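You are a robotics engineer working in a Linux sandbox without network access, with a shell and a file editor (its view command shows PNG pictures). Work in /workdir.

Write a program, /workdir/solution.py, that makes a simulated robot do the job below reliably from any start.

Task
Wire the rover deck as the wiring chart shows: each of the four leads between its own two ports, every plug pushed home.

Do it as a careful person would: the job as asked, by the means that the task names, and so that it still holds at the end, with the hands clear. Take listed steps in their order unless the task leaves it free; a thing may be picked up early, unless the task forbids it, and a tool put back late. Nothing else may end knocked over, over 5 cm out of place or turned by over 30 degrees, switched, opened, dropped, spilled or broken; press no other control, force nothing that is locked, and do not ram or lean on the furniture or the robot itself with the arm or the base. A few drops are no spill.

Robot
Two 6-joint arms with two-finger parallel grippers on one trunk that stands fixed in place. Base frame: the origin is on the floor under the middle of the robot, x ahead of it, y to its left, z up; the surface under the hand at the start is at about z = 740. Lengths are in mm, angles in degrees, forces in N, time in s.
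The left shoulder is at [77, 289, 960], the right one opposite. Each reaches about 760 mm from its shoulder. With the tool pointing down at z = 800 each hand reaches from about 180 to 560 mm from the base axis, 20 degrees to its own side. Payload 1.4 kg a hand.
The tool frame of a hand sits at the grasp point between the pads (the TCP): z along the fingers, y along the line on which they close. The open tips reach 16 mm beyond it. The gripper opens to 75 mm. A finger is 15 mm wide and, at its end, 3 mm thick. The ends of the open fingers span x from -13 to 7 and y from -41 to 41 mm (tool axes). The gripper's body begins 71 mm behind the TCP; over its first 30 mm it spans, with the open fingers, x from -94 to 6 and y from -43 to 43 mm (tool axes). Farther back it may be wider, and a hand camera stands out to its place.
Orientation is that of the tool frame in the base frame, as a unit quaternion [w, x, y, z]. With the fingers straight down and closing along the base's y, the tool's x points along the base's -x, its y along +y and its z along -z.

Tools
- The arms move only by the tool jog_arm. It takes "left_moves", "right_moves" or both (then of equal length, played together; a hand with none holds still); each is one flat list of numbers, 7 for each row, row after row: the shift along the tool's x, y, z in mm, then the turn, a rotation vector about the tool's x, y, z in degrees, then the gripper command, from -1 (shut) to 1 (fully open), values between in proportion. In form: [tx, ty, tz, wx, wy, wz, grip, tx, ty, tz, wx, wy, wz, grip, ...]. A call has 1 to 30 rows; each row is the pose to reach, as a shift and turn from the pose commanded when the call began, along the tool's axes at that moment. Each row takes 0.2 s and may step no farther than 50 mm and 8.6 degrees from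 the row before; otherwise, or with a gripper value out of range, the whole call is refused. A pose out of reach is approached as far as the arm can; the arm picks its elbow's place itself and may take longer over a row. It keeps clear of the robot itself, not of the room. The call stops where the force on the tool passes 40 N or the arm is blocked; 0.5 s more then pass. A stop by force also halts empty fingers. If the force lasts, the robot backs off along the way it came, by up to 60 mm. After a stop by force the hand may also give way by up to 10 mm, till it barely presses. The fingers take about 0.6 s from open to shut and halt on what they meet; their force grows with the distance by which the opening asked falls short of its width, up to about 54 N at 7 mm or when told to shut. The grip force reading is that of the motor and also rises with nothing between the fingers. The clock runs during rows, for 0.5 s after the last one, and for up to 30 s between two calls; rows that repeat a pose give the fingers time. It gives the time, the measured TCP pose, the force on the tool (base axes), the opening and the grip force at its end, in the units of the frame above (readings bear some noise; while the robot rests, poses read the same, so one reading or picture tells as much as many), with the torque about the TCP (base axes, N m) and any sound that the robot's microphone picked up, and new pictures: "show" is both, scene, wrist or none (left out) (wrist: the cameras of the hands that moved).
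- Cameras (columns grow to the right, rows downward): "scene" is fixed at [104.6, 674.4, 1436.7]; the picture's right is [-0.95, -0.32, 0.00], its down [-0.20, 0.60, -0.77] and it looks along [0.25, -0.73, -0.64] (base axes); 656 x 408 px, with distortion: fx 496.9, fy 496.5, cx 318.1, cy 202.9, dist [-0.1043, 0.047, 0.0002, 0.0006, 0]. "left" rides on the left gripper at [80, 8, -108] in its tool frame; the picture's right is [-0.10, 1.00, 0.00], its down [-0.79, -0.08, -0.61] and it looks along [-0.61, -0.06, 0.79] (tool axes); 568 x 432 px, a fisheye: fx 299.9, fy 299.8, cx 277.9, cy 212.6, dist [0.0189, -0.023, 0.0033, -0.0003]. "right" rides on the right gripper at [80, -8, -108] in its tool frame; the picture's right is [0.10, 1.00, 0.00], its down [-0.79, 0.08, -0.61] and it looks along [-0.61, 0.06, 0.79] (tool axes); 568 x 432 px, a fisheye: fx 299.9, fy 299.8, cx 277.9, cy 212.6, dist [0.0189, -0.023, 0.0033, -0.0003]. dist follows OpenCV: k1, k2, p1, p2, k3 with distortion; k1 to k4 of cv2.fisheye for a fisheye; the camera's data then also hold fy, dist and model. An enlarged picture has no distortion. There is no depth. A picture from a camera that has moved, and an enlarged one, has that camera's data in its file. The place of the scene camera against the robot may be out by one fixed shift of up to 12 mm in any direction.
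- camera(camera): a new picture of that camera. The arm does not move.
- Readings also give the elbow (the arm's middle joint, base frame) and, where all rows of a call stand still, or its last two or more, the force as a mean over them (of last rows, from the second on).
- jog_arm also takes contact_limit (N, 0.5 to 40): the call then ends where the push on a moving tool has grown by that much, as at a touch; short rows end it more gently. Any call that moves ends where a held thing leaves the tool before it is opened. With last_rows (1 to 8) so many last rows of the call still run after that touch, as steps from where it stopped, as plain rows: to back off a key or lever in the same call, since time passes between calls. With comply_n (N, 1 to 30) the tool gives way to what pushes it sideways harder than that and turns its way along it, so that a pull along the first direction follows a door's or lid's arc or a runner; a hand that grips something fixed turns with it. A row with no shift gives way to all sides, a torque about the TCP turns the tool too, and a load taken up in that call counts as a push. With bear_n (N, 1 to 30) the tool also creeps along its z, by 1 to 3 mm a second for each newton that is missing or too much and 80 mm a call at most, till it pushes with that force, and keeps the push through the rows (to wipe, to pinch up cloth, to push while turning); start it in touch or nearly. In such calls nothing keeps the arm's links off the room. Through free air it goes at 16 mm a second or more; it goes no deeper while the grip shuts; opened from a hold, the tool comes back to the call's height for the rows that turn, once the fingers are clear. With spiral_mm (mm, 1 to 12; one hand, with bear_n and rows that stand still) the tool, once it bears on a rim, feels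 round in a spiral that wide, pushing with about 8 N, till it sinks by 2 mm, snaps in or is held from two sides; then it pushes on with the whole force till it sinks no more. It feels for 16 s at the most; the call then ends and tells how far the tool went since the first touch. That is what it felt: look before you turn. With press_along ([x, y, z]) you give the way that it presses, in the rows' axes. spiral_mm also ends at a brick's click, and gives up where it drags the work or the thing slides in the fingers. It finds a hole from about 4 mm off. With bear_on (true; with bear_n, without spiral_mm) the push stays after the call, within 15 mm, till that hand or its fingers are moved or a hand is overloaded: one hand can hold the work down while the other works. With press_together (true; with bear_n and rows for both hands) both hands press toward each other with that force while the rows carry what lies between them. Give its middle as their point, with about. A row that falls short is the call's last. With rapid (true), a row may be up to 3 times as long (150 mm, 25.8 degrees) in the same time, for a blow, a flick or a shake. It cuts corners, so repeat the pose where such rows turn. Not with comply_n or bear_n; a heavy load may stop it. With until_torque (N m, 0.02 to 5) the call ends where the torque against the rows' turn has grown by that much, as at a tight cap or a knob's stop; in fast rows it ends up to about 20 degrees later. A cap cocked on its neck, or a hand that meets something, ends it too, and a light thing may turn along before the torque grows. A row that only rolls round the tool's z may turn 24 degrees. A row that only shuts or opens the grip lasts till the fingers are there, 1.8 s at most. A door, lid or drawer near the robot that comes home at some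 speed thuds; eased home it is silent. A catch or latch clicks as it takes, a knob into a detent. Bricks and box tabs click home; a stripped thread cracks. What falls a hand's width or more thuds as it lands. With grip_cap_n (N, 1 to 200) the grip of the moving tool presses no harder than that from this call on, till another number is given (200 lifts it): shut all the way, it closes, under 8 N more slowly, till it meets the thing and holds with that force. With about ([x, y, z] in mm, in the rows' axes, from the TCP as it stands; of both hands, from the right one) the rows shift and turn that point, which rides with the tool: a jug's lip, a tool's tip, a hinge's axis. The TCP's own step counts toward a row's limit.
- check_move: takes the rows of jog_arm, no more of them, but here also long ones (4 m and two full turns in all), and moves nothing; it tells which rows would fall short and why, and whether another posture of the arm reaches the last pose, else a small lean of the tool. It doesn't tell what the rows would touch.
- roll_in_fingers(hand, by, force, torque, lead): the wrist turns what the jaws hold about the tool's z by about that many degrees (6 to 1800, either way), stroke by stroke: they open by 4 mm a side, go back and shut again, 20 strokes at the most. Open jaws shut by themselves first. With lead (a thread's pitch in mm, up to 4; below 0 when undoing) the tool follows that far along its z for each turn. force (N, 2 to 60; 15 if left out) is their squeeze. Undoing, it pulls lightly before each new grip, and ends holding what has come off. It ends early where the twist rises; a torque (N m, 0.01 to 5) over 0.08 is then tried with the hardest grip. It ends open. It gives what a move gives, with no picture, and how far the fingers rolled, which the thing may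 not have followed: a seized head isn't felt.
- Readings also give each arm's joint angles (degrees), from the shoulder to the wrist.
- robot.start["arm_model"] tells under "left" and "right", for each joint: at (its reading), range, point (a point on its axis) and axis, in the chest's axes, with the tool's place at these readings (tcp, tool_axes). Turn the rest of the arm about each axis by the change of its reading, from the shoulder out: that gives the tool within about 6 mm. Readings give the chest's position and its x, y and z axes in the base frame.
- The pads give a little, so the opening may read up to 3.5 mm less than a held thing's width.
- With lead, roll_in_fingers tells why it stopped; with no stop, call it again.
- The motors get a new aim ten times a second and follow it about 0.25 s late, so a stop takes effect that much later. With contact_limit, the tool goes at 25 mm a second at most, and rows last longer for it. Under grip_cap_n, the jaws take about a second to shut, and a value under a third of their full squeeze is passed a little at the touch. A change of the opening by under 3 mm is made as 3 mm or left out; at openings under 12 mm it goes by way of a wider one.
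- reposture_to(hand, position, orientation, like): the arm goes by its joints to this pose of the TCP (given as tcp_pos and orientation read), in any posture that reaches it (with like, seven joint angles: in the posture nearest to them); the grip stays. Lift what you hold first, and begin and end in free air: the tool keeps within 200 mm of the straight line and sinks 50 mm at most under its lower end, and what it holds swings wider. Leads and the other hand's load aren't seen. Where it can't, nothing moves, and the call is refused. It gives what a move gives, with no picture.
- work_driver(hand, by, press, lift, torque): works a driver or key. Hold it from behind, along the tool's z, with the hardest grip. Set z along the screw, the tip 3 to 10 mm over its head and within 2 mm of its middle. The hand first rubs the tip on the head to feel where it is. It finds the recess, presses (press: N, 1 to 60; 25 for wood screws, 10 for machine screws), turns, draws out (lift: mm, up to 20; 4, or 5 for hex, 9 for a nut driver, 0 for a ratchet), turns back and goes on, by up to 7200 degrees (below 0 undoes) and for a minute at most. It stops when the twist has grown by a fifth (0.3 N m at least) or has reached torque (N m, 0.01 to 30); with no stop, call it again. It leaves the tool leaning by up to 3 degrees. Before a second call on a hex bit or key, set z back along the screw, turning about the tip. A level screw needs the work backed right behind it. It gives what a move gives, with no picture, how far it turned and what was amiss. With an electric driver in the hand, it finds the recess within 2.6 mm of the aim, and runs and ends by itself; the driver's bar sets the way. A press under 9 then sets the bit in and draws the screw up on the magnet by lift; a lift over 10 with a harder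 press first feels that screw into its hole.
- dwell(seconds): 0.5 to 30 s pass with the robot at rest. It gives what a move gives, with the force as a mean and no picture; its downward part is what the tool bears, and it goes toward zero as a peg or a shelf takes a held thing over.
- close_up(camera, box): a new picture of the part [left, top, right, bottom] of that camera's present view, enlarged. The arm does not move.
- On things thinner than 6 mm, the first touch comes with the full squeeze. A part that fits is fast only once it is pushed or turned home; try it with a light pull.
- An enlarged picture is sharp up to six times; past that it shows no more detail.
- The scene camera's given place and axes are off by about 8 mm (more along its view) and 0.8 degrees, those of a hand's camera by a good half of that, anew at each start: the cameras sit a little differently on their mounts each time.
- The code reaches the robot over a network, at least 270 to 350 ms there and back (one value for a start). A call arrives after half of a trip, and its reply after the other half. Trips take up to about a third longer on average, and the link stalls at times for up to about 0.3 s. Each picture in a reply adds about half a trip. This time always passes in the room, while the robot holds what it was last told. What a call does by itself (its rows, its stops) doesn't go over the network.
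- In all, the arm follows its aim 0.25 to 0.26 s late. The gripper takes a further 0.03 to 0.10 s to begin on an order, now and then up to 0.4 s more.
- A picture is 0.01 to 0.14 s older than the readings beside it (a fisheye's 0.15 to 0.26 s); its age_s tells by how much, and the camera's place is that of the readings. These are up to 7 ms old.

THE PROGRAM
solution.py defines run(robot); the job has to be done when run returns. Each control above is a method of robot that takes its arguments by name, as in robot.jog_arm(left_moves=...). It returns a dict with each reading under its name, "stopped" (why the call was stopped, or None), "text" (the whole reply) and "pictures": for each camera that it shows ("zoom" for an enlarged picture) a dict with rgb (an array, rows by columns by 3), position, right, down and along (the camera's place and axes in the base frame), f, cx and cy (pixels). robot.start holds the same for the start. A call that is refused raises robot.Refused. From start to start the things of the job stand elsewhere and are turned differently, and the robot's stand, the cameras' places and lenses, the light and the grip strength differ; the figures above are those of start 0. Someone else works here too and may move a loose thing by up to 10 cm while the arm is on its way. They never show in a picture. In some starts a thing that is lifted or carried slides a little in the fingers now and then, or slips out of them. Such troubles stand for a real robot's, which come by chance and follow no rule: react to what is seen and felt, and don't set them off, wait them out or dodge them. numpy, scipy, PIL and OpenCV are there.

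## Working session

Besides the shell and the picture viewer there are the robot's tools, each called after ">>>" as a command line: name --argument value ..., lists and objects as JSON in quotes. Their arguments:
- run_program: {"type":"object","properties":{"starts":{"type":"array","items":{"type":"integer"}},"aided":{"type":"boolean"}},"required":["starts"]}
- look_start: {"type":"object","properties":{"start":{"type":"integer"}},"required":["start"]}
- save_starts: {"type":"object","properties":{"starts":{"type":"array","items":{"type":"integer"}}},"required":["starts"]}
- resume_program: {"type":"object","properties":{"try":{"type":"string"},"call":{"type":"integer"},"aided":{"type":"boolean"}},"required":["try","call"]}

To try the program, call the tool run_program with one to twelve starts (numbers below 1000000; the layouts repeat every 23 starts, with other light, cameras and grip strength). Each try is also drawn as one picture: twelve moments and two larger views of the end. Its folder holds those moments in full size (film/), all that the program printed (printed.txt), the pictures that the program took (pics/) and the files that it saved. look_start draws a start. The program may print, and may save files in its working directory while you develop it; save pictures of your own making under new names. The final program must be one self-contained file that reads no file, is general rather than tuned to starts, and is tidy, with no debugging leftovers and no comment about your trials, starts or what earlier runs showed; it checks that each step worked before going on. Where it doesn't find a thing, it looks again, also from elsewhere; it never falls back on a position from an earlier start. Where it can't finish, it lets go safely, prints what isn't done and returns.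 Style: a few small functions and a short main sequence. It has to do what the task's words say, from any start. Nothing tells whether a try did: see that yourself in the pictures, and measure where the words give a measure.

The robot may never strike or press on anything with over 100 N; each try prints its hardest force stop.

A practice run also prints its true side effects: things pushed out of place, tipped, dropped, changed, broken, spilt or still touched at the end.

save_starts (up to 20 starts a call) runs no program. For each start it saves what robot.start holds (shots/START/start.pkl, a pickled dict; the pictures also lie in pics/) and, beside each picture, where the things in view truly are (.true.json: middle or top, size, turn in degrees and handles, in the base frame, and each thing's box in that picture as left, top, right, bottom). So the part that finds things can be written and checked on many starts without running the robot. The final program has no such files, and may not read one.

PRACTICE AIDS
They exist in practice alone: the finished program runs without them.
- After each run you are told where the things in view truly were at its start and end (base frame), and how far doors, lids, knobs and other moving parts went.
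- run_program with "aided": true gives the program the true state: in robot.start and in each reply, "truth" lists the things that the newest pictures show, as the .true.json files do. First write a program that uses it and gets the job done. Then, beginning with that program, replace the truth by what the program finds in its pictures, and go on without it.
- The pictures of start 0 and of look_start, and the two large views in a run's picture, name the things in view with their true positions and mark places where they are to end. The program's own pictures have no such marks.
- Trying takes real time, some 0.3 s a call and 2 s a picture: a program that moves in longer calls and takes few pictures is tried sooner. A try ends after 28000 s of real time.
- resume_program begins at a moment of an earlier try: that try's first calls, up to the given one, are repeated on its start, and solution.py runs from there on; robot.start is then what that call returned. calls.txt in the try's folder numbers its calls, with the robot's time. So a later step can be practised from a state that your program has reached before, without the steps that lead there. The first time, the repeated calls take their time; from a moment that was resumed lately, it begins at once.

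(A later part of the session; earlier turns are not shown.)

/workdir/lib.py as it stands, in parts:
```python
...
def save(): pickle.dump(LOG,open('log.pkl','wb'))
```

>>> run_program --starts '[208,210,212,214,216,218,220,222,224,226,228,229]' --aided false

```text
start 208: the program ran to its end; ended at 816 s after 380 calls; force stops 0; side effects: none; picture: runs/042_start208/film.png
truly, at the start (base frame, mm): red deck lead middle [391.0, 102.0, 743.0]; red plug middle [366.0, 15.0, 746.0], turned 146.0 degrees; red plug middle [404.0, -11.0, 746.0], turned 146.0 degrees; blue deck lead middle [418.0, 193.0, 743.0]; blue plug middle [419.0, 81.0, 746.0], turned -168.0 degrees; blue plug middle [463.0, 91.0, 746.0], turned -168.0 degrees; green deck lead middle [439.0, -215.0, 743.0]; green plug middle [469.0, -105.0, 746.0], turned -29.0 degrees; green plug middle [511.0, -127.0, 746.0], turned -27.0 degrees; yellow deck lead middle [383.0, -204.0, 744.0]; yellow plug middle [376.0, -83.0, 747.0], turned -4.0 degrees; yellow plug middle [421.0, -86.0, 747.0], turned -9.0 degrees
truly, at the end (base frame, mm): red deck lead middle [420.0, 114.0, 759.0]; red plug middle [516.0, 50.0, 776.0], turned -90.0 degrees; red plug middle [516.0, 212.0, 776.0], turned -90.0 degrees; blue deck lead middle [419.0, 65.0, 763.0]; blue plug middle [516.0, -30.0, 776.0], turned -90.0 degrees; blue plug middle [516.0, 125.0, 776.0], turned -90.0 degrees; green deck lead middle [417.0, -160.0, 761.0]; green plug middle [518.0, -70.0, 776.0], turned -89.0 degrees; green plug middle [518.0, -222.0, 776.0], turned -90.0 degrees; yellow deck lead middle [409.0, -202.0, 758.0]; yellow plug middle [518.0, -110.0, 776.0], turned -90.0 degrees; yellow plug middle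 [518.0, -310.0, 776.0], turned -91.0 degrees; gps receiver middle [460.0, 470.0, 748.0], turned -90.0 degrees; teal mailer right inner wall middle [424.0, 567.0, 741.0], turned to 0.0 degrees (shut 90.0, open 0.0); teal mailer right wall top middle [424.0, 599.0, 741.0], turned to 0.0 degrees (shut 90.0, open 0.0); teal mailer right front ear middle [341.0, 641.0, 741.0], turned to -0.0 degrees (shut 90.0, open 0.0)
truly, parts that move: teal mailer right inner wall turns from 90 (shut) to 0 (open) degrees: 0 at the start, 0 to 0 on the way, 0 at the end; teal mailer right wall top turns from 90 (shut) to 0 (open) degrees: 0 at the start, 0 to 0 on the way, 0 at the end; teal mailer right front ear turns from 90 (shut) to 0 (open) degrees: -0 at the start, -0 to -0 on the way, -0 at the end; teal mailer right outer wall turns from 90 (shut) to 0 (open) degrees: -0 at the start, -0 to -0 on the way, -0 at the end

start 210: the program ran to its end; ended at 730 s after 342 calls; force stops 0; side effects: none; picture: runs/042_start210/film.png
truly, at the start (base frame, mm): red deck lead middle [305.0, 217.0, 743.0]; red plug middle [254.0, 118.0, 746.0], turned 165.0 degrees; red plug middle [298.0, 106.0, 746.0], turned 165.0 degrees; blue deck lead middle [399.0, 209.0, 743.0]; blue plug middle [367.0, 102.0, 746.0], turned 175.0 degrees; blue plug middle [413.0, 99.0, 746.0], turned 175.0 degrees; green deck lead middle [456.0, -168.0, 743.0]; green plug middle [403.0, -67.0, 746.0], turned 16.0 degrees; green plug middle [447.0, -55.0, 746.0], turned 16.0 degrees; yellow deck lead middle [247.0, -140.0, 743.0]; yellow plug middle [282.0, -22.0, 747.0], turned -28.0 degrees; yellow plug middle [323.0, -44.0, 747.0], turned -28.0 degrees; gps receiver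 middle [410.0, 570.0, 748.0], turned -90.0 degrees
truly, at the end (base frame, mm): red deck lead middle [365.0, 231.0, 759.0]; red plug middle [466.0, 150.0, 776.0], turned -90.0 degrees; red plug middle [466.0, 312.0, 776.0], turned -90.0 degrees; blue deck lead middle [364.0, 147.0, 758.0]; blue plug middle [466.0, 70.0, 776.0], turned -90.0 degrees; blue plug middle [466.0, 225.0, 776.0], turned -89.0 degrees; green deck lead middle [364.0, -48.0, 758.0]; green plug middle [468.0, 30.0, 776.0], turned -90.0 degrees; green plug middle [468.0, -122.0, 776.0], turned -90.0 degrees; yellow deck lead middle [358.0, -110.0, 757.0]; yellow plug middle [468.0, -10.0, 775.0], turned -90.0 degrees; yellow plug middle [468.0, -210.0, 776.0], turned -90.0 degrees; gps receiver middle [410.0, 570.0, 748.0], turned -90.0 degrees; teal mailer right inner wall middle [373.0, 667.0, 741.0], turned to 0.0 degrees (shut 90.0, open 0.0); teal mailer right wall top middle [373.0, 699.0, 741.0], turned to 0.0 degrees (shut 90.0, open 0.0)
truly, parts that move: teal mailer right inner wall turns from 90 (shut) to 0 (open) degrees: 0 at the start, 0 to 0 on the way, 0 at the end; teal mailer right wall top turns from 90 (shut) to 0 (open) degrees: 0 at the start, 0 to 0 on the way, 0 at the end

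start 212: the program ran to its end; ended at 821 s after 389 calls; force stops 0; side effects: none; picture: runs/042_start212/film.png
truly, at the start (base frame, mm): red deck lead middle [425.0, 377.0, 743.0]; red plug middle [400.0, 268.0, 746.0], turned 179.0 degrees; red plug middle [446.0, 267.0, 746.0], turned 179.0 degrees; blue deck lead middle [474.0, 252.0, 744.0]; blue plug middle [459.0, 144.0, 746.0], turned -179.0 degrees; blue plug middle [505.0, 145.0, 746.0], turned -179.0 degrees; green deck lead middle [393.0, -33.0, 743.0]; green plug middle [406.0, 78.0, 746.0], turned -18.0 degrees; green plug middle [449.0, 69.0, 746.0], turned -18.0 degrees; yellow deck lead middle [269.0, -55.0, 740.0]; yellow plug middle [312.0, 72.0, 747.0], turned -21.0 degrees; yellow plug middle [347.0, 24.0, 747.0], turned -25.0 degrees
truly, at the end (base frame, mm): red deck lead middle [422.0, 262.0, 763.0]; red plug middle [516.0, 200.0, 776.0], turned -90.0 degrees; red plug middle [516.0, 362.0, 776.0], turned -88.0 degrees; blue deck lead middle [416.0, 212.0, 758.0]; blue plug middle [516.0, 121.0, 776.0], turned -91.0 degrees; blue plug middle [516.0, 275.0, 776.0], turned -90.0 degrees; green deck lead middle [413.0, 4.0, 759.0]; green plug middle [518.0, 80.0, 776.0], turned -89.0 degrees; green plug middle [518.0, -72.0, 776.0], turned -90.0 degrees; yellow deck lead middle [408.0, -60.0, 758.0]; yellow plug middle [518.0, 40.0, 776.0], turned -90.0 degrees; yellow plug middle [518.0, -160.0, 776.0], turned -91.0 degrees; gps receiver middle [460.0, 620.0, 748.0], turned -90.0 degrees
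truly, parts that move: teal mailer right inner wall turns from 90 (shut) to 0 (open) degrees: 0 at the start, 0 to 0 on the way, 0 at the end; teal mailer right wall top turns from 90 (shut) to 0 (open) degrees: 0 at the start, 0 to 0 on the way, 0 at the end

start 214: the program ran to its end; ended at 682 s after 319 calls; force stops 0; side effects: none; picture: runs/042_start214/film.png
truly, at the start (base frame, mm): red deck lead middle [238.0, 107.0, 742.0]; red plug middle [275.0, 2.0, 746.0], turned -148.0 degrees; red plug middle [314.0, 26.0, 746.0], turned -148.0 degrees; blue deck lead middle [390.0, 118.0, 743.0]; blue plug middle [408.0, 8.0, 746.0], turned -159.0 degrees; blue plug middle [451.0, 25.0, 746.0], turned -159.0 degrees; green deck lead middle [402.0, -199.0, 744.0]; green plug middle [413.0, -85.0, 746.0], turned -19.0 degrees; green plug middle [459.0, -99.0, 746.0], turned -17.0 degrees; yellow deck lead middle [358.0, -169.0, 743.0]; yellow plug middle [291.0, -69.0, 747.0], turned 20.0 degrees; yellow plug middle [331.0, -47.0, 747.0], turned 20.0 degrees; gps receiver middle [410.0, 470.0, 748.0], turned -90.0 degrees
truly, at the end (base frame, mm): red deck lead middle [365.0, 131.0, 760.0]; red plug middle [466.0, 50.0, 776.0], turned -90.0 degrees; red plug middle [466.0, 212.0, 776.0], turned -90.0 degrees; blue deck lead middle [364.0, 47.0, 759.0]; blue plug middle [466.0, -30.0, 776.0], turned -90.0 degrees; blue plug middle [466.0, 125.0, 776.0], turned -90.0 degrees; green deck lead middle [363.0, -144.0, 760.0]; green plug middle [468.0, -70.0, 776.0], turned -90.0 degrees; green plug middle [468.0, -222.0, 776.0], turned -91.0 degrees; yellow deck lead middle [359.0, -211.0, 757.0]; yellow plug middle [468.0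, -110.0, 776.0], turned -90.0 degrees; yellow plug middle [468.0, -310.0, 776.0], turned -90.0 degrees; gps receiver middle [410.0, 470.0, 748.0], turned -90.0 degrees; teal mailer right inner wall middle [374.0, 567.0, 741.0], turned to 0.0 degrees (shut 90.0, open 0.0); teal mailer right wall top middle [374.0, 599.0, 741.0], turned to 0.0 degrees (shut 90.0, open 0.0); teal mailer right front ear middle [291.0, 641.0, 741.0], turned to -0.0 degrees (shut 90.0, open 0.0)
truly, parts that move: teal mailer right inner wall turns from 90 (shut) to 0 (open) degrees: 0 at the start, 0 to 0 on the way, 0 at the end; teal mailer right wall top turns from 90 (shut) to 0 (open) degrees: 0 at the start, 0 to 0 on the way, 0 at the end; teal mailer right front ear turns from 90 (shut) to 0 (open) degrees: -0 at the start, -0 to -0 on the way, -0 at the end; teal mailer right outer wall turns from 90 (shut) to 0 (open) degrees: -0 at the start, -0 to -0 on the way, -0 at the end

start 216: the program ran to its end; ended at 817 s after 361 calls; force stops 0; side effects: none; picture: runs/042_start216/film.png
truly, at the start (base frame, mm): red deck lead middle [325.0, 275.0, 743.0]; red plug middle [265.0, 180.0, 746.0], turned 160.0 degrees; red plug middle [308.0, 164.0, 746.0], turned 160.0 degrees; blue deck lead middle [411.0, 345.0, 743.0]; blue plug middle [401.0, 234.0, 746.0], turned -173.0 degrees; blue plug middle [447.0, 239.0, 746.0], turned -173.0 degrees; green deck lead middle [476.0, -2.0, 743.0]; green plug middle [394.0, 77.0, 746.0], turned 34.0 degrees; green plug middle [432.0, 103.0, 746.0], turned 34.0 degrees; yellow deck lead middle [253.0, -135.0, 743.0]; yellow plug middle [290.0, -18.0, 747.0], turned -28.0 degrees; yellow plug middle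 [330.0, -40.0, 747.0], turned -28.0 degrees; wiring chart middle [726.0, 168.0, 873.0], turned -86.0 degrees
truly, at the end (base frame, mm): red deck lead middle [365.0, 281.0, 759.0]; red plug middle [466.0, 200.0, 776.0], turned -89.0 degrees; red plug middle [466.0, 362.0, 776.0], turned -89.0 degrees; blue deck lead middle [364.0, 201.0, 758.0]; blue plug middle [466.0, 120.0, 776.0], turned -90.0 degrees; blue plug middle [466.0, 275.0, 776.0], turned -89.0 degrees; green deck lead middle [381.0, 4.0, 756.0]; green plug middle [468.0, -72.0, 776.0], turned -91.0 degrees; green plug middle [468.0, 80.0, 776.0], turned -90.0 degrees; yellow deck lead middle [358.0, -59.0, 757.0]; yellow plug middle [468.0, 40.0, 776.0], turned -91.0 degrees; yellow plug middle [468.0, -160.0, 776.0], turned -91.0 degrees; gps receiver middle [410.0, 620.0, 748.0], turned -90.0 degrees; teal mailer right inner wall middle [373.0, 717.0, 741.0], turned to 0.0 degrees (shut 90.0, open 0.0)
truly, parts that move: teal mailer right inner wall turns from 90 (shut) to 0 (open) degrees: 0 at the start, 0 to 0 on the way, 0 at the end; teal mailer right wall top turns from 90 (shut) to 0 (open) degrees: 0 at the start, 0 to 0 on the way, 0 at the end

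start 218: the program ran to its end; ended at 757 s after 350 calls; force stops 0; side effects: none; picture: runs/042_start218/film.png
truly, at the start (base frame, mm): red deck lead middle [332.0, 112.0, 744.0]; red plug middle [299.0, 4.0, 746.0], turned 173.0 degrees; red plug middle [344.0, 3.0, 746.0], turned 173.0 degrees; blue deck lead middle [369.0, 181.0, 744.0]; blue plug middle [407.0, 79.0, 746.0], turned -144.0 degrees; blue plug middle [450.0, 100.0, 746.0], turned -147.0 degrees; green deck lead middle [482.0, -285.0, 743.0]; green plug middle [409.0, -197.0, 746.0], turned 28.0 degrees; green plug middle [449.0, -176.0, 746.0], turned 28.0 degrees; yellow deck lead middle [245.0, -223.0, 743.0]; yellow plug middle [283.0, -106.0, 747.0], turned -29.0 degrees; yellow plug middle [324.0, -128.0, 747.0], turned -29.0 degrees; wiring chart middle [714.0, -55.0, 873.0], turned -93.0 degrees
truly, at the end (base frame, mm): red deck lead middle [389.0, 110.0, 765.0]; red plug middle [466.0, 50.0, 776.0], turned 91.0 degrees; red plug middle [466.0, 211.0, 776.0], turned -88.0 degrees; blue deck lead middle [380.0, 78.0, 755.0]; blue plug middle [466.0, -30.0, 776.0], turned -91.0 degrees; blue plug middle [466.0, 125.0, 776.0], turned -91.0 degrees; green deck lead middle [364.0, -145.0, 757.0]; green plug middle [468.0, -70.0, 776.0], turned -90.0 degrees; green plug middle [468.0, -222.0, 776.0], turned -90.0 degrees; yellow deck lead middle [358.0, -210.0, 758.0]; yellow plug middle [468.0, -110.0, 776.0], turned -90.0 degrees; yellow plug middle [468.0, -310.0, 776.0], turned -91.0 degrees; gps receiver middle [410.0, 470.0, 748.0], turned -90.0 degrees; teal mailer right inner wall middle [374.0, 567.0, 741.0], turned to 0.0 degrees (shut 90.0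, open 0.0); teal mailer right wall top middle [374.0, 599.0, 741.0], turned to 0.0 degrees (shut 90.0, open 0.0); teal mailer right front ear middle [291.0, 641.0, 741.0], turned to -0.0 degrees (shut 90.0, open 0.0)
truly, parts that move: teal mailer right inner wall turns from 90 (shut) to 0 (open) degrees: 0 at the start, 0 to 0 on the way, 0 at the end; teal mailer right wall top turns from 90 (shut) to 0 (open) degrees: 0 at the start, 0 to 0 on the way, 0 at the end; teal mailer right front ear turns from 90 (shut) to 0 (open) degrees: -0 at the start, -0 to -0 on the way, -0 at the end; teal mailer right outer wall turns from 90 (shut) to 0 (open) degrees: -0 at the start, -0 to -0 on the way, -0 at the end

start 220: the program ran to its end; ended at 820 s after 376 calls; force stops 0; side effects: none; picture: runs/042_start220/film.png
truly, at the start (base frame, mm): red deck lead middle [356.0, 208.0, 744.0]; red plug middle [286.0, 121.0, 746.0], turned 156.0 degrees; red plug middle [329.0, 100.0, 746.0], turned 154.0 degrees; blue deck lead middle [380.0, 238.0, 746.0]; blue plug middle [414.0, 131.0, 746.0], turned -150.0 degrees; blue plug middle [453.0, 154.0, 746.0], turned -150.0 degrees; green deck lead middle [434.0, -225.0, 743.0]; green plug middle [417.0, -112.0, 746.0], turned -3.0 degrees; green plug middle [463.0, -114.0, 746.0], turned -3.0 degrees; yellow deck lead middle [339.0, -211.0, 743.0]; yellow plug middle [264.0, -113.0, 747.0], turned 27.0 degrees; yellow plug middle [305.0, -93.0, 747.0], turned 27.0 degrees; gps receiver middle [410.0, 570.0, 748.0], turned -90.0 degrees
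truly, at the end (base frame, mm): red deck lead middle [415.0, 250.0, 756.0]; red plug middle [466.0, 150.0, 776.0], turned -90.0 degrees; red plug middle [466.0, 312.0, 776.0], turned -89.0 degrees; blue deck lead middle [413.0, 199.0, 764.0]; blue plug middle [466.0, 71.0, 776.0], turned -91.0 degrees; blue plug middle [466.0, 225.0, 776.0], turned -89.0 degrees; green deck lead middle [363.0, -44.0, 758.0]; green plug middle [468.0, 30.0, 776.0], turned -90.0 degrees; green plug middle [468.0, -122.0, 776.0], turned -91.0 degrees; yellow deck lead middle [358.0, -110.0, 758.0]; yellow plug middle [468.0, -10.0, 776.0], turned -90.0 degrees; yellow plug middle [468.0, -210.0, 776.0], turned -90.0 degrees; gps receiver middle [410.0, 570.0, 748.0], turned -90.0 degrees; teal mailer right inner wall middle [373.0, 667.0, 741.0], turned to 0.0 degrees (shut 90.0, open 0.0); teal mailer right wall top middle [373.0, 699.0, 741.0], turned to 0.0 degrees (shut 90.0, open 0.0); teal mailer right front ear middle [291.0, 741.0, 741.0], turned to -0.0 degrees (shut 90.0, open 0.0)
truly, parts that move: teal mailer right inner wall turns from 90 (shut) to 0 (open) degrees: 0 at the start, 0 to 0 on the way, 0 at the end; teal mailer right wall top turns from 90 (shut) to 0 (open) degrees: 0 at the start, 0 to 0 on the way, 0 at the end; teal mailer right front ear turns from 90 (shut) to 0 (open) degrees: -0 at the start, -0 to -0 on the way, -0 at the end; teal mailer right outer wall turns from 90 (shut) to 0 (open) degrees: -0 at the start, -0 to -0 on the way, -0 at the end

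start 222: the program ran to its end; ended at 769 s after 356 calls; force stops 0; side effects: none; picture: runs/042_start222/film.png
truly, at the start (base frame, mm): red deck lead middle [438.0, 107.0, 743.0]; red plug middle [414.0, 14.0, 746.0], turned 154.0 degrees; red plug middle [456.0, -6.0, 746.0], turned 154.0 degrees; blue deck lead middle [498.0, 201.0, 743.0]; blue plug middle [458.0, 97.0, 746.0], turned 171.0 degrees; blue plug middle [503.0, 89.0, 746.0], turned 171.0 degrees; green deck lead middle [480.0, -203.0, 743.0]; green plug middle [421.0, -105.0, 746.0], turned 19.0 degrees; green plug middle [465.0, -90.0, 746.0], turned 19.0 degrees; yellow deck lead middle [374.0, -173.0, 743.0]; yellow plug middle [315.0, -65.0, 747.0], turned 18.0 degrees; yellow plug middle [359.0, -51.0, 747.0], turned 18.0 degrees
truly, at the end (base frame, mm): red deck lead middle [421.0, 165.0, 759.0]; red plug middle [516.0, 100.0, 776.0], turned -90.0 degrees; red plug middle [516.0, 262.0, 776.0], turned -90.0 degrees; blue deck lead middle [428.0, 98.0, 760.0]; blue plug middle [516.0, 175.0, 776.0], turned -89.0 degrees; blue plug middle [516.0, 20.0, 776.0], turned -90.0 degrees; green deck lead middle [414.0, -98.0, 758.0]; green plug middle [518.0, -20.0, 776.0], turned -90.0 degrees; green plug middle [518.0, -172.0, 776.0], turned -90.0 degrees; yellow deck lead middle [408.0, -160.0, 758.0]; yellow plug middle [518.0, -60.0, 776.0], turned -90.0 degrees; yellow plug middle [518.0, -260.0, 776.0], turned -91.0 degrees; gps receiver middle [460.0, 520.0, 748.0], turned -90.0 degrees; teal mailer right inner wall middle [424.0, 617.0, 741.0], turned to 0.0 degrees (shut 90.0, open 0.0); teal mailer right wall top middle [424.0, 649.0, 741.0],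 turned to 0.0 degrees (shut 90.0, open 0.0); teal mailer right front ear middle [341.0, 691.0, 741.0], turned to -0.0 degrees (shut 90.0, open 0.0)
truly, parts that move: teal mailer right inner wall turns from 90 (shut) to 0 (open) degrees: 0 at the start, 0 to 0 on the way, 0 at the end; teal mailer right wall top turns from 90 (shut) to 0 (open) degrees: 0 at the start, 0 to 0 on the way, 0 at the end; teal mailer right front ear turns from 90 (shut) to 0 (open) degrees: -0 at the start, -0 to -0 on the way, -0 at the end

start 224: the program ran to its end; ended at 692 s after 324 calls; force stops 0; side effects: none; picture: runs/042_start224/film.png
truly, at the start (base frame, mm): red deck lead middle [301.0, 285.0, 743.0]; red plug middle [341.0, 181.0, 746.0], turned -147.0 degrees; red plug middle [380.0, 206.0, 746.0], turned -147.0 degrees; blue deck lead middle [494.0, 205.0, 743.0]; blue plug middle [435.0, 110.0, 746.0], turned 160.0 degrees; blue plug middle [478.0, 94.0, 746.0], turned 160.0 degrees; green deck lead middle [440.0, -99.0, 743.0]; green plug middle [443.0, 15.0, 746.0], turned -13.0 degrees; green plug middle [488.0, 4.0, 746.0], turned -13.0 degrees; yellow deck lead middle [306.0, -251.0, 743.0]; yellow plug middle [316.0, -128.0, 747.0], turned -15.0 degrees; yellow plug middle [360.0, -141.0, 747.0], turned -15.0 degrees
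truly, at the end (base frame, mm): red deck lead middle [415.0, 182.0, 759.0]; red plug middle [516.0, 100.0, 776.0], turned -90.0 degrees; red plug middle [516.0, 262.0, 776.0], turned -90.0 degrees; blue deck lead middle [414.0, 97.0, 758.0]; blue plug middle [516.0, 20.0, 776.0], turned -90.0 degrees; blue plug middle [516.0, 175.0, 776.0], turned -90.0 degrees; green deck lead middle [414.0, -96.0, 759.0]; green plug middle [518.0, -20.0, 776.0], turned -90.0 degrees; green plug middle [518.0, -172.0, 776.0], turned -90.0 degrees; yellow deck lead middle [408.0, -160.0, 758.0]; yellow plug middle [518.0, -60.0, 776.0], turned -90.0 degrees; yellow plug middle [518.0, -260.0, 776.0], turned -91.0 degrees; gps receiver middle [460.0, 520.0, 748.0], turned -90.0 degrees; teal mailer right inner wall middle [424.0, 617.0, 741.0], turned to 0.0 degrees (shut 90.0, open 0.0); teal mailer right wall top middle [424.0, 649.0, 741.0], turned to 0.0 degrees (shut 90.0, open 0.0); teal mailer right front ear middle [341.0, 691.0, 741.0], turned to -0.0 degrees (shut 90.0, open 0.0)
truly, parts that move: teal mailer right inner wall turns from 90 (shut) to 0 (open) degrees: 0 at the start, 0 to 0 on the way, 0 at the end; teal mailer right wall top turns from 90 (shut) to 0 (open) degrees: 0 at the start, 0 to 0 on the way, 0 at the end; teal mailer right front ear turns from 90 (shut) to 0 (open) degrees: -0 at the start, -0 to -0 on the way, -0 at the end; teal mailer right outer wall turns from 90 (shut) to 0 (open) degrees: -0 at the start, -0 to -0 on the way, -0 at the end

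start 226: the program ran to its end; ended at 728 s after 345 calls; force stops 2, the hardest at 44 N; side effects: none; picture: runs/042_start226/film.png
truly, at the start (base frame, mm): red deck lead middle [304.0, 281.0, 743.0]; red plug middle [338.0, 174.0, 746.0], turned -150.0 degrees; red plug middle [378.0, 197.0, 746.0], turned -150.0 degrees; blue deck lead middle [478.0, 204.0, 743.0]; blue plug middle [431.0, 103.0, 746.0], turned 167.0 degrees; blue plug middle [476.0, 93.0, 746.0], turned 167.0 degrees; green deck lead middle [442.0, -152.0, 744.0]; green plug middle [473.0, -43.0, 746.0], turned -27.0 degrees; green plug middle [513.0, -63.0, 746.0], turned -28.0 degrees; yellow deck lead middle [382.0, -186.0, 744.0]; yellow plug middle [312.0, -80.0, 747.0], turned 24.0 degrees; yellow plug middle [357.0, -71.0, 747.0], turned 26.0 degrees
truly, at the end (base frame, mm): red deck lead middle [415.0, 181.0, 759.0]; red plug middle [516.0, 100.0, 776.0], turned -89.0 degrees; red plug middle [516.0, 262.0, 776.0], turned -90.0 degrees; blue deck lead middle [414.0, 97.0, 758.0]; blue plug middle [516.0, 20.0, 776.0], turned -90.0 degrees; blue plug middle [516.0, 175.0, 776.0], turned -89.0 degrees; green deck lead middle [439.0, -124.0, 766.0]; green plug middle [518.0, -20.0, 776.0], turned 91.0 degrees; green plug middle [518.0, -172.0, 776.0], turned 90.0 degrees; yellow deck lead middle [414.0, -148.0, 762.0]; yellow plug middle [518.0, -60.0, 776.0], turned -88.0 degrees; yellow plug middle [518.0, -259.0, 776.0], turned -91.0 degrees; gps receiver middle [460.0, 520.0, 748.0], turned -90.0 degrees; teal mailer right inner wall middle [423.0, 617.0, 741.0], turned to 0.0 degrees (shut 90.0, open 0.0); teal mailer right wall top middle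 [423.0, 649.0, 741.0], turned to 0.0 degrees (shut 90.0, open 0.0); teal mailer right front ear middle [341.0, 691.0, 741.0], turned to -0.0 degrees (shut 90.0, open 0.0)
truly, parts that move: teal mailer right inner wall turns from 90 (shut) to 0 (open) degrees: 0 at the start, 0 to 0 on the way, 0 at the end; teal mailer right wall top turns from 90 (shut) to 0 (open) degrees: 0 at the start, 0 to 0 on the way, 0 at the end; teal mailer right front ear turns from 90 (shut) to 0 (open) degrees: -0 at the start, -0 to -0 on the way, -0 at the end

start 228: the program ran to its end; ended at 702 s after 320 calls; force stops 0; side effects: none; picture: runs/042_start228/film.png
truly, at the start (base frame, mm): red deck lead middle [396.0, 159.0, 743.0]; red plug middle [337.0, 64.0, 746.0], turned 160.0 degrees; red plug middle [380.0, 48.0, 746.0], turned 160.0 degrees; blue deck lead middle [483.0, 121.0, 743.0]; blue plug middle [453.0, 13.0, 746.0], turned 176.0 degrees; blue plug middle [499.0, 10.0, 746.0], turned 176.0 degrees; green deck lead middle [440.0, -247.0, 743.0]; green plug middle [448.0, -134.0, 746.0], turned -16.0 degrees; green plug middle [492.0, -146.0, 746.0], turned -16.0 degrees; yellow deck lead middle [326.0, -173.0, 743.0]; yellow plug middle [328.0, -50.0, 747.0], turned -12.0 degrees; yellow plug middle [373.0, -59.0, 747.0], turned -12.0 degrees
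truly, at the end (base frame, mm): red deck lead middle [415.0, 181.0, 759.0]; red plug middle [516.0, 100.0, 776.0], turned -90.0 degrees; red plug middle [516.0, 262.0, 776.0], turned -90.0 degrees; blue deck lead middle [414.0, 99.0, 759.0]; blue plug middle [516.0, 20.0, 776.0], turned -90.0 degrees; blue plug middle [516.0, 175.0, 776.0], turned -90.0 degrees; green deck lead middle [414.0, -98.0, 758.0]; green plug middle [518.0, -20.0, 776.0], turned -90.0 degrees; green plug middle [519.0, -172.0, 776.0], turned -90.0 degrees; yellow deck lead middle [408.0, -160.0, 758.0]; yellow plug middle [518.0, -60.0, 776.0], turned -90.0 degrees; yellow plug middle [518.0, -260.0, 776.0], turned -90.0 degrees; gps receiver middle [460.0, 520.0, 748.0], turned -90.0 degrees; teal mailer right inner wall middle [423.0, 617.0, 741.0], turned to 0.0 degrees (shut 90.0, open 0.0); teal mailer right wall top middle [423.0, 649.0, 741.0], turned to 0.0 degrees (shut 90.0, open 0.0); teal mailer right front ear middle [341.0, 691.0, 741.0], turned to -0.0 degrees (shut 90.0, open 0.0)
truly, parts that move: teal mailer right inner wall turns from 90 (shut) to 0 (open) degrees: 0 at the start, 0 to 0 on the way, 0 at the end; teal mailer right wall top turns from 90 (shut) to 0 (open) degrees: 0 at the start, 0 to 0 on the way, 0 at the end; teal mailer right front ear turns from 90 (shut) to 0 (open) degrees: -0 at the start, -0 to -0 on the way, -0 at the end; teal mailer right outer wall turns from 90 (shut) to 0 (open) degrees: -0 at the start, -0 to -0 on the way, -0 at the end

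start 229: the program ran to its end; ended at 785 s after 380 calls; force stops 1, the hardest at 40 N; side effects: none; picture: runs/042_start229/film.png
truly, at the start (base frame, mm): red deck lead middle [417.0, 136.0, 743.0]; red plug middle [367.0, 38.0, 746.0], turned 163.0 degrees; red plug middle [410.0, 24.0, 746.0], turned 163.0 degrees; blue deck lead middle [459.0, 285.0, 743.0]; blue plug middle [466.0, 174.0, 746.0], turned -164.0 degrees; blue plug middle [510.0, 187.0, 746.0], turned -164.0 degrees; green deck lead middle [463.0, -169.0, 743.0]; green plug middle [427.0, -61.0, 746.0], turned 7.0 degrees; green plug middle [472.0, -55.0, 746.0], turned 7.0 degrees; yellow deck lead middle [289.0, -174.0, 742.0]; yellow plug middle [330.0, -57.0, 747.0], turned -30.0 degrees; yellow plug middle [369.0, -81.0, 747.0], turned -30.0 degrees
truly, at the end (base frame, mm): red deck lead middle [415.0, 179.0, 759.0]; red plug middle [516.0, 100.0, 776.0], turned -89.0 degrees; red plug middle [516.0, 262.0, 776.0], turned -89.0 degrees; blue deck lead middle [414.0, 97.0, 759.0]; blue plug middle [516.0, 20.0, 776.0], turned -91.0 degrees; blue plug middle [516.0, 175.0, 776.0], turned -89.0 degrees; green deck lead middle [413.0, -95.0, 758.0]; green plug middle [518.0, -20.0, 776.0], turned -90.0 degrees; green plug middle [518.0, -172.0, 776.0], turned -90.0 degrees; yellow deck lead middle [408.0, -160.0, 758.0]; yellow plug middle [518.0, -60.0, 776.0], turned -90.0 degrees; yellow plug middle [518.0, -260.0, 776.0], turned -90.0 degrees; gps receiver middle [460.0, 520.0, 748.0], turned -90.0 degrees; teal mailer right inner wall middle [424.0, 617.0, 741.0], turned to 0.0 degrees (shut 90.0, open 0.0); teal mailer right wall top middle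 [424.0, 649.0, 741.0], turned to 0.0 degrees (shut 90.0, open 0.0); teal mailer right front ear middle [341.0, 691.0, 741.0], turned to -0.0 degrees (shut 90.0, open 0.0)
truly, parts that move: teal mailer right inner wall turns from 90 (shut) to 0 (open) degrees: 0 at the start, 0 to 0 on the way, 0 at the end; teal mailer right wall top turns from 90 (shut) to 0 (open) degrees: 0 at the start, 0 to 0 on the way, 0 at the end; teal mailer right front ear turns from 90 (shut) to 0 (open) degrees: -0 at the start, -0 to -0 on the way, -0 at the end; teal mailer right outer wall turns from 90 (shut) to 0 (open) degrees: -0 at the start, -0 to -0 on the way, -0 at the end
Trying again: the fingers did not close on the blue plug alone
Trying again: the fingers did not close on the blue plug alone
```

View /workdir/runs/042_start226/film.png

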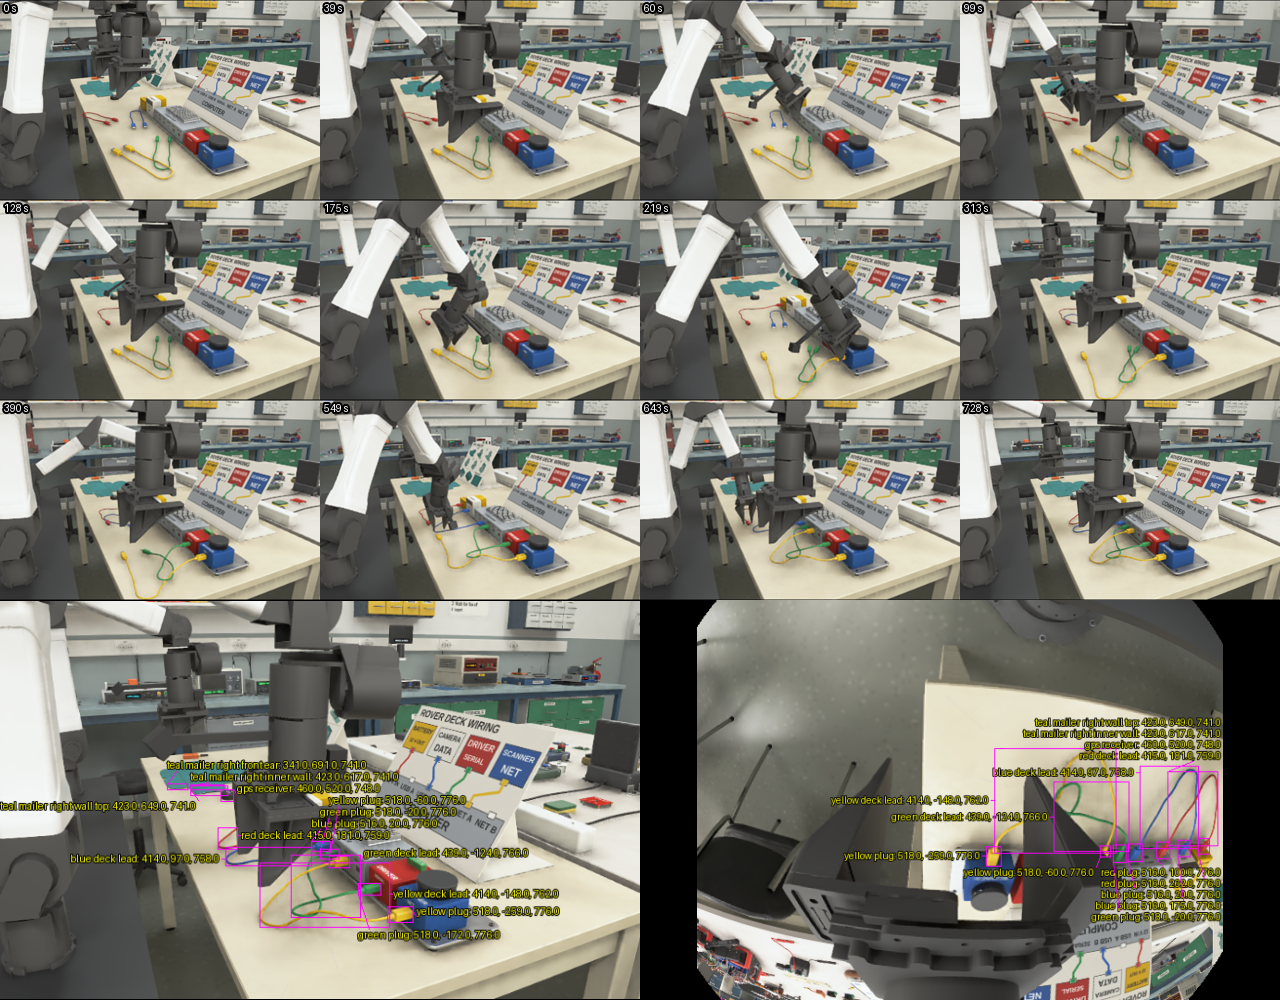

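```bash
cd /workdir; for d in runs/042_*; do echo "$d: $(cat $d/printed.txt | tr '\n' ';')"; done; ls runs/042_start226 runs/042_start226/film; ls runs/042_start226/pics | tail -12; tail -5 runs/042_start226/calls.txt | cut -c1-250; grep -n -i "stop" runs/042_start226/calls.txt runs/042_start229/calls.txt | cut -c1-300
```

```text
runs/042_start208: 
runs/042_start210: 
runs/042_start212: 
runs/042_start214: 
runs/042_start216: 
runs/042_start218: 
runs/042_start220: 
runs/042_start222: 
runs/042_start224: 
runs/042_start226: 
runs/042_start228: 
runs/042_start229: Trying again: the fingers did not close on the blue plug alone;Trying again: the fingers did not close on the blue plug alone;
runs/042_start226:
calls.txt
film
film.png
pics
printed.txt
solution.py

runs/042_start226/film:
00_0s.png
01_39s.png
02_60s.png
03_99s.png
04_128s.png
05_175s.png
06_219s.png
07_313s.png
08_390s.png
09_549s.png
10_643s.png
11_728s.png
383_zoom.json
383_zoom.png
385_zoom.json
385_zoom.png
388_zoom.json
388_zoom.png
391_zoom.json
391_zoom.png
393_zoom.json
393_zoom.png
395_zoom.json
395_zoom.png
341 719.8 s jog_arm
342 720.2 s close_up
343 722.6 s jog_arm
344 722.9 s close_up
345 728.0 s jog_arm
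```

```bash
cd /workdir && python3 - <<'E'
from PIL import Image
import glob
rows=[]
for r in ('042_start226','042_start218'):
    fs=sorted(glob.glob(f'runs/{r}/pics/*_zoom.png'))[-8:]
    ims=[Image.open(f).convert('RGB').resize((400,400)) for f in fs]
    rows+= [ims[:4],ims[4:]]
M=Image.new('RGB',(1600,1600))
for j,row in enumerate(rows):
    for i,im in enumerate(row): M.paste(im,(400*i,400*j))
M.save('v/final_check.png')
E
```

```text
(no output)
```

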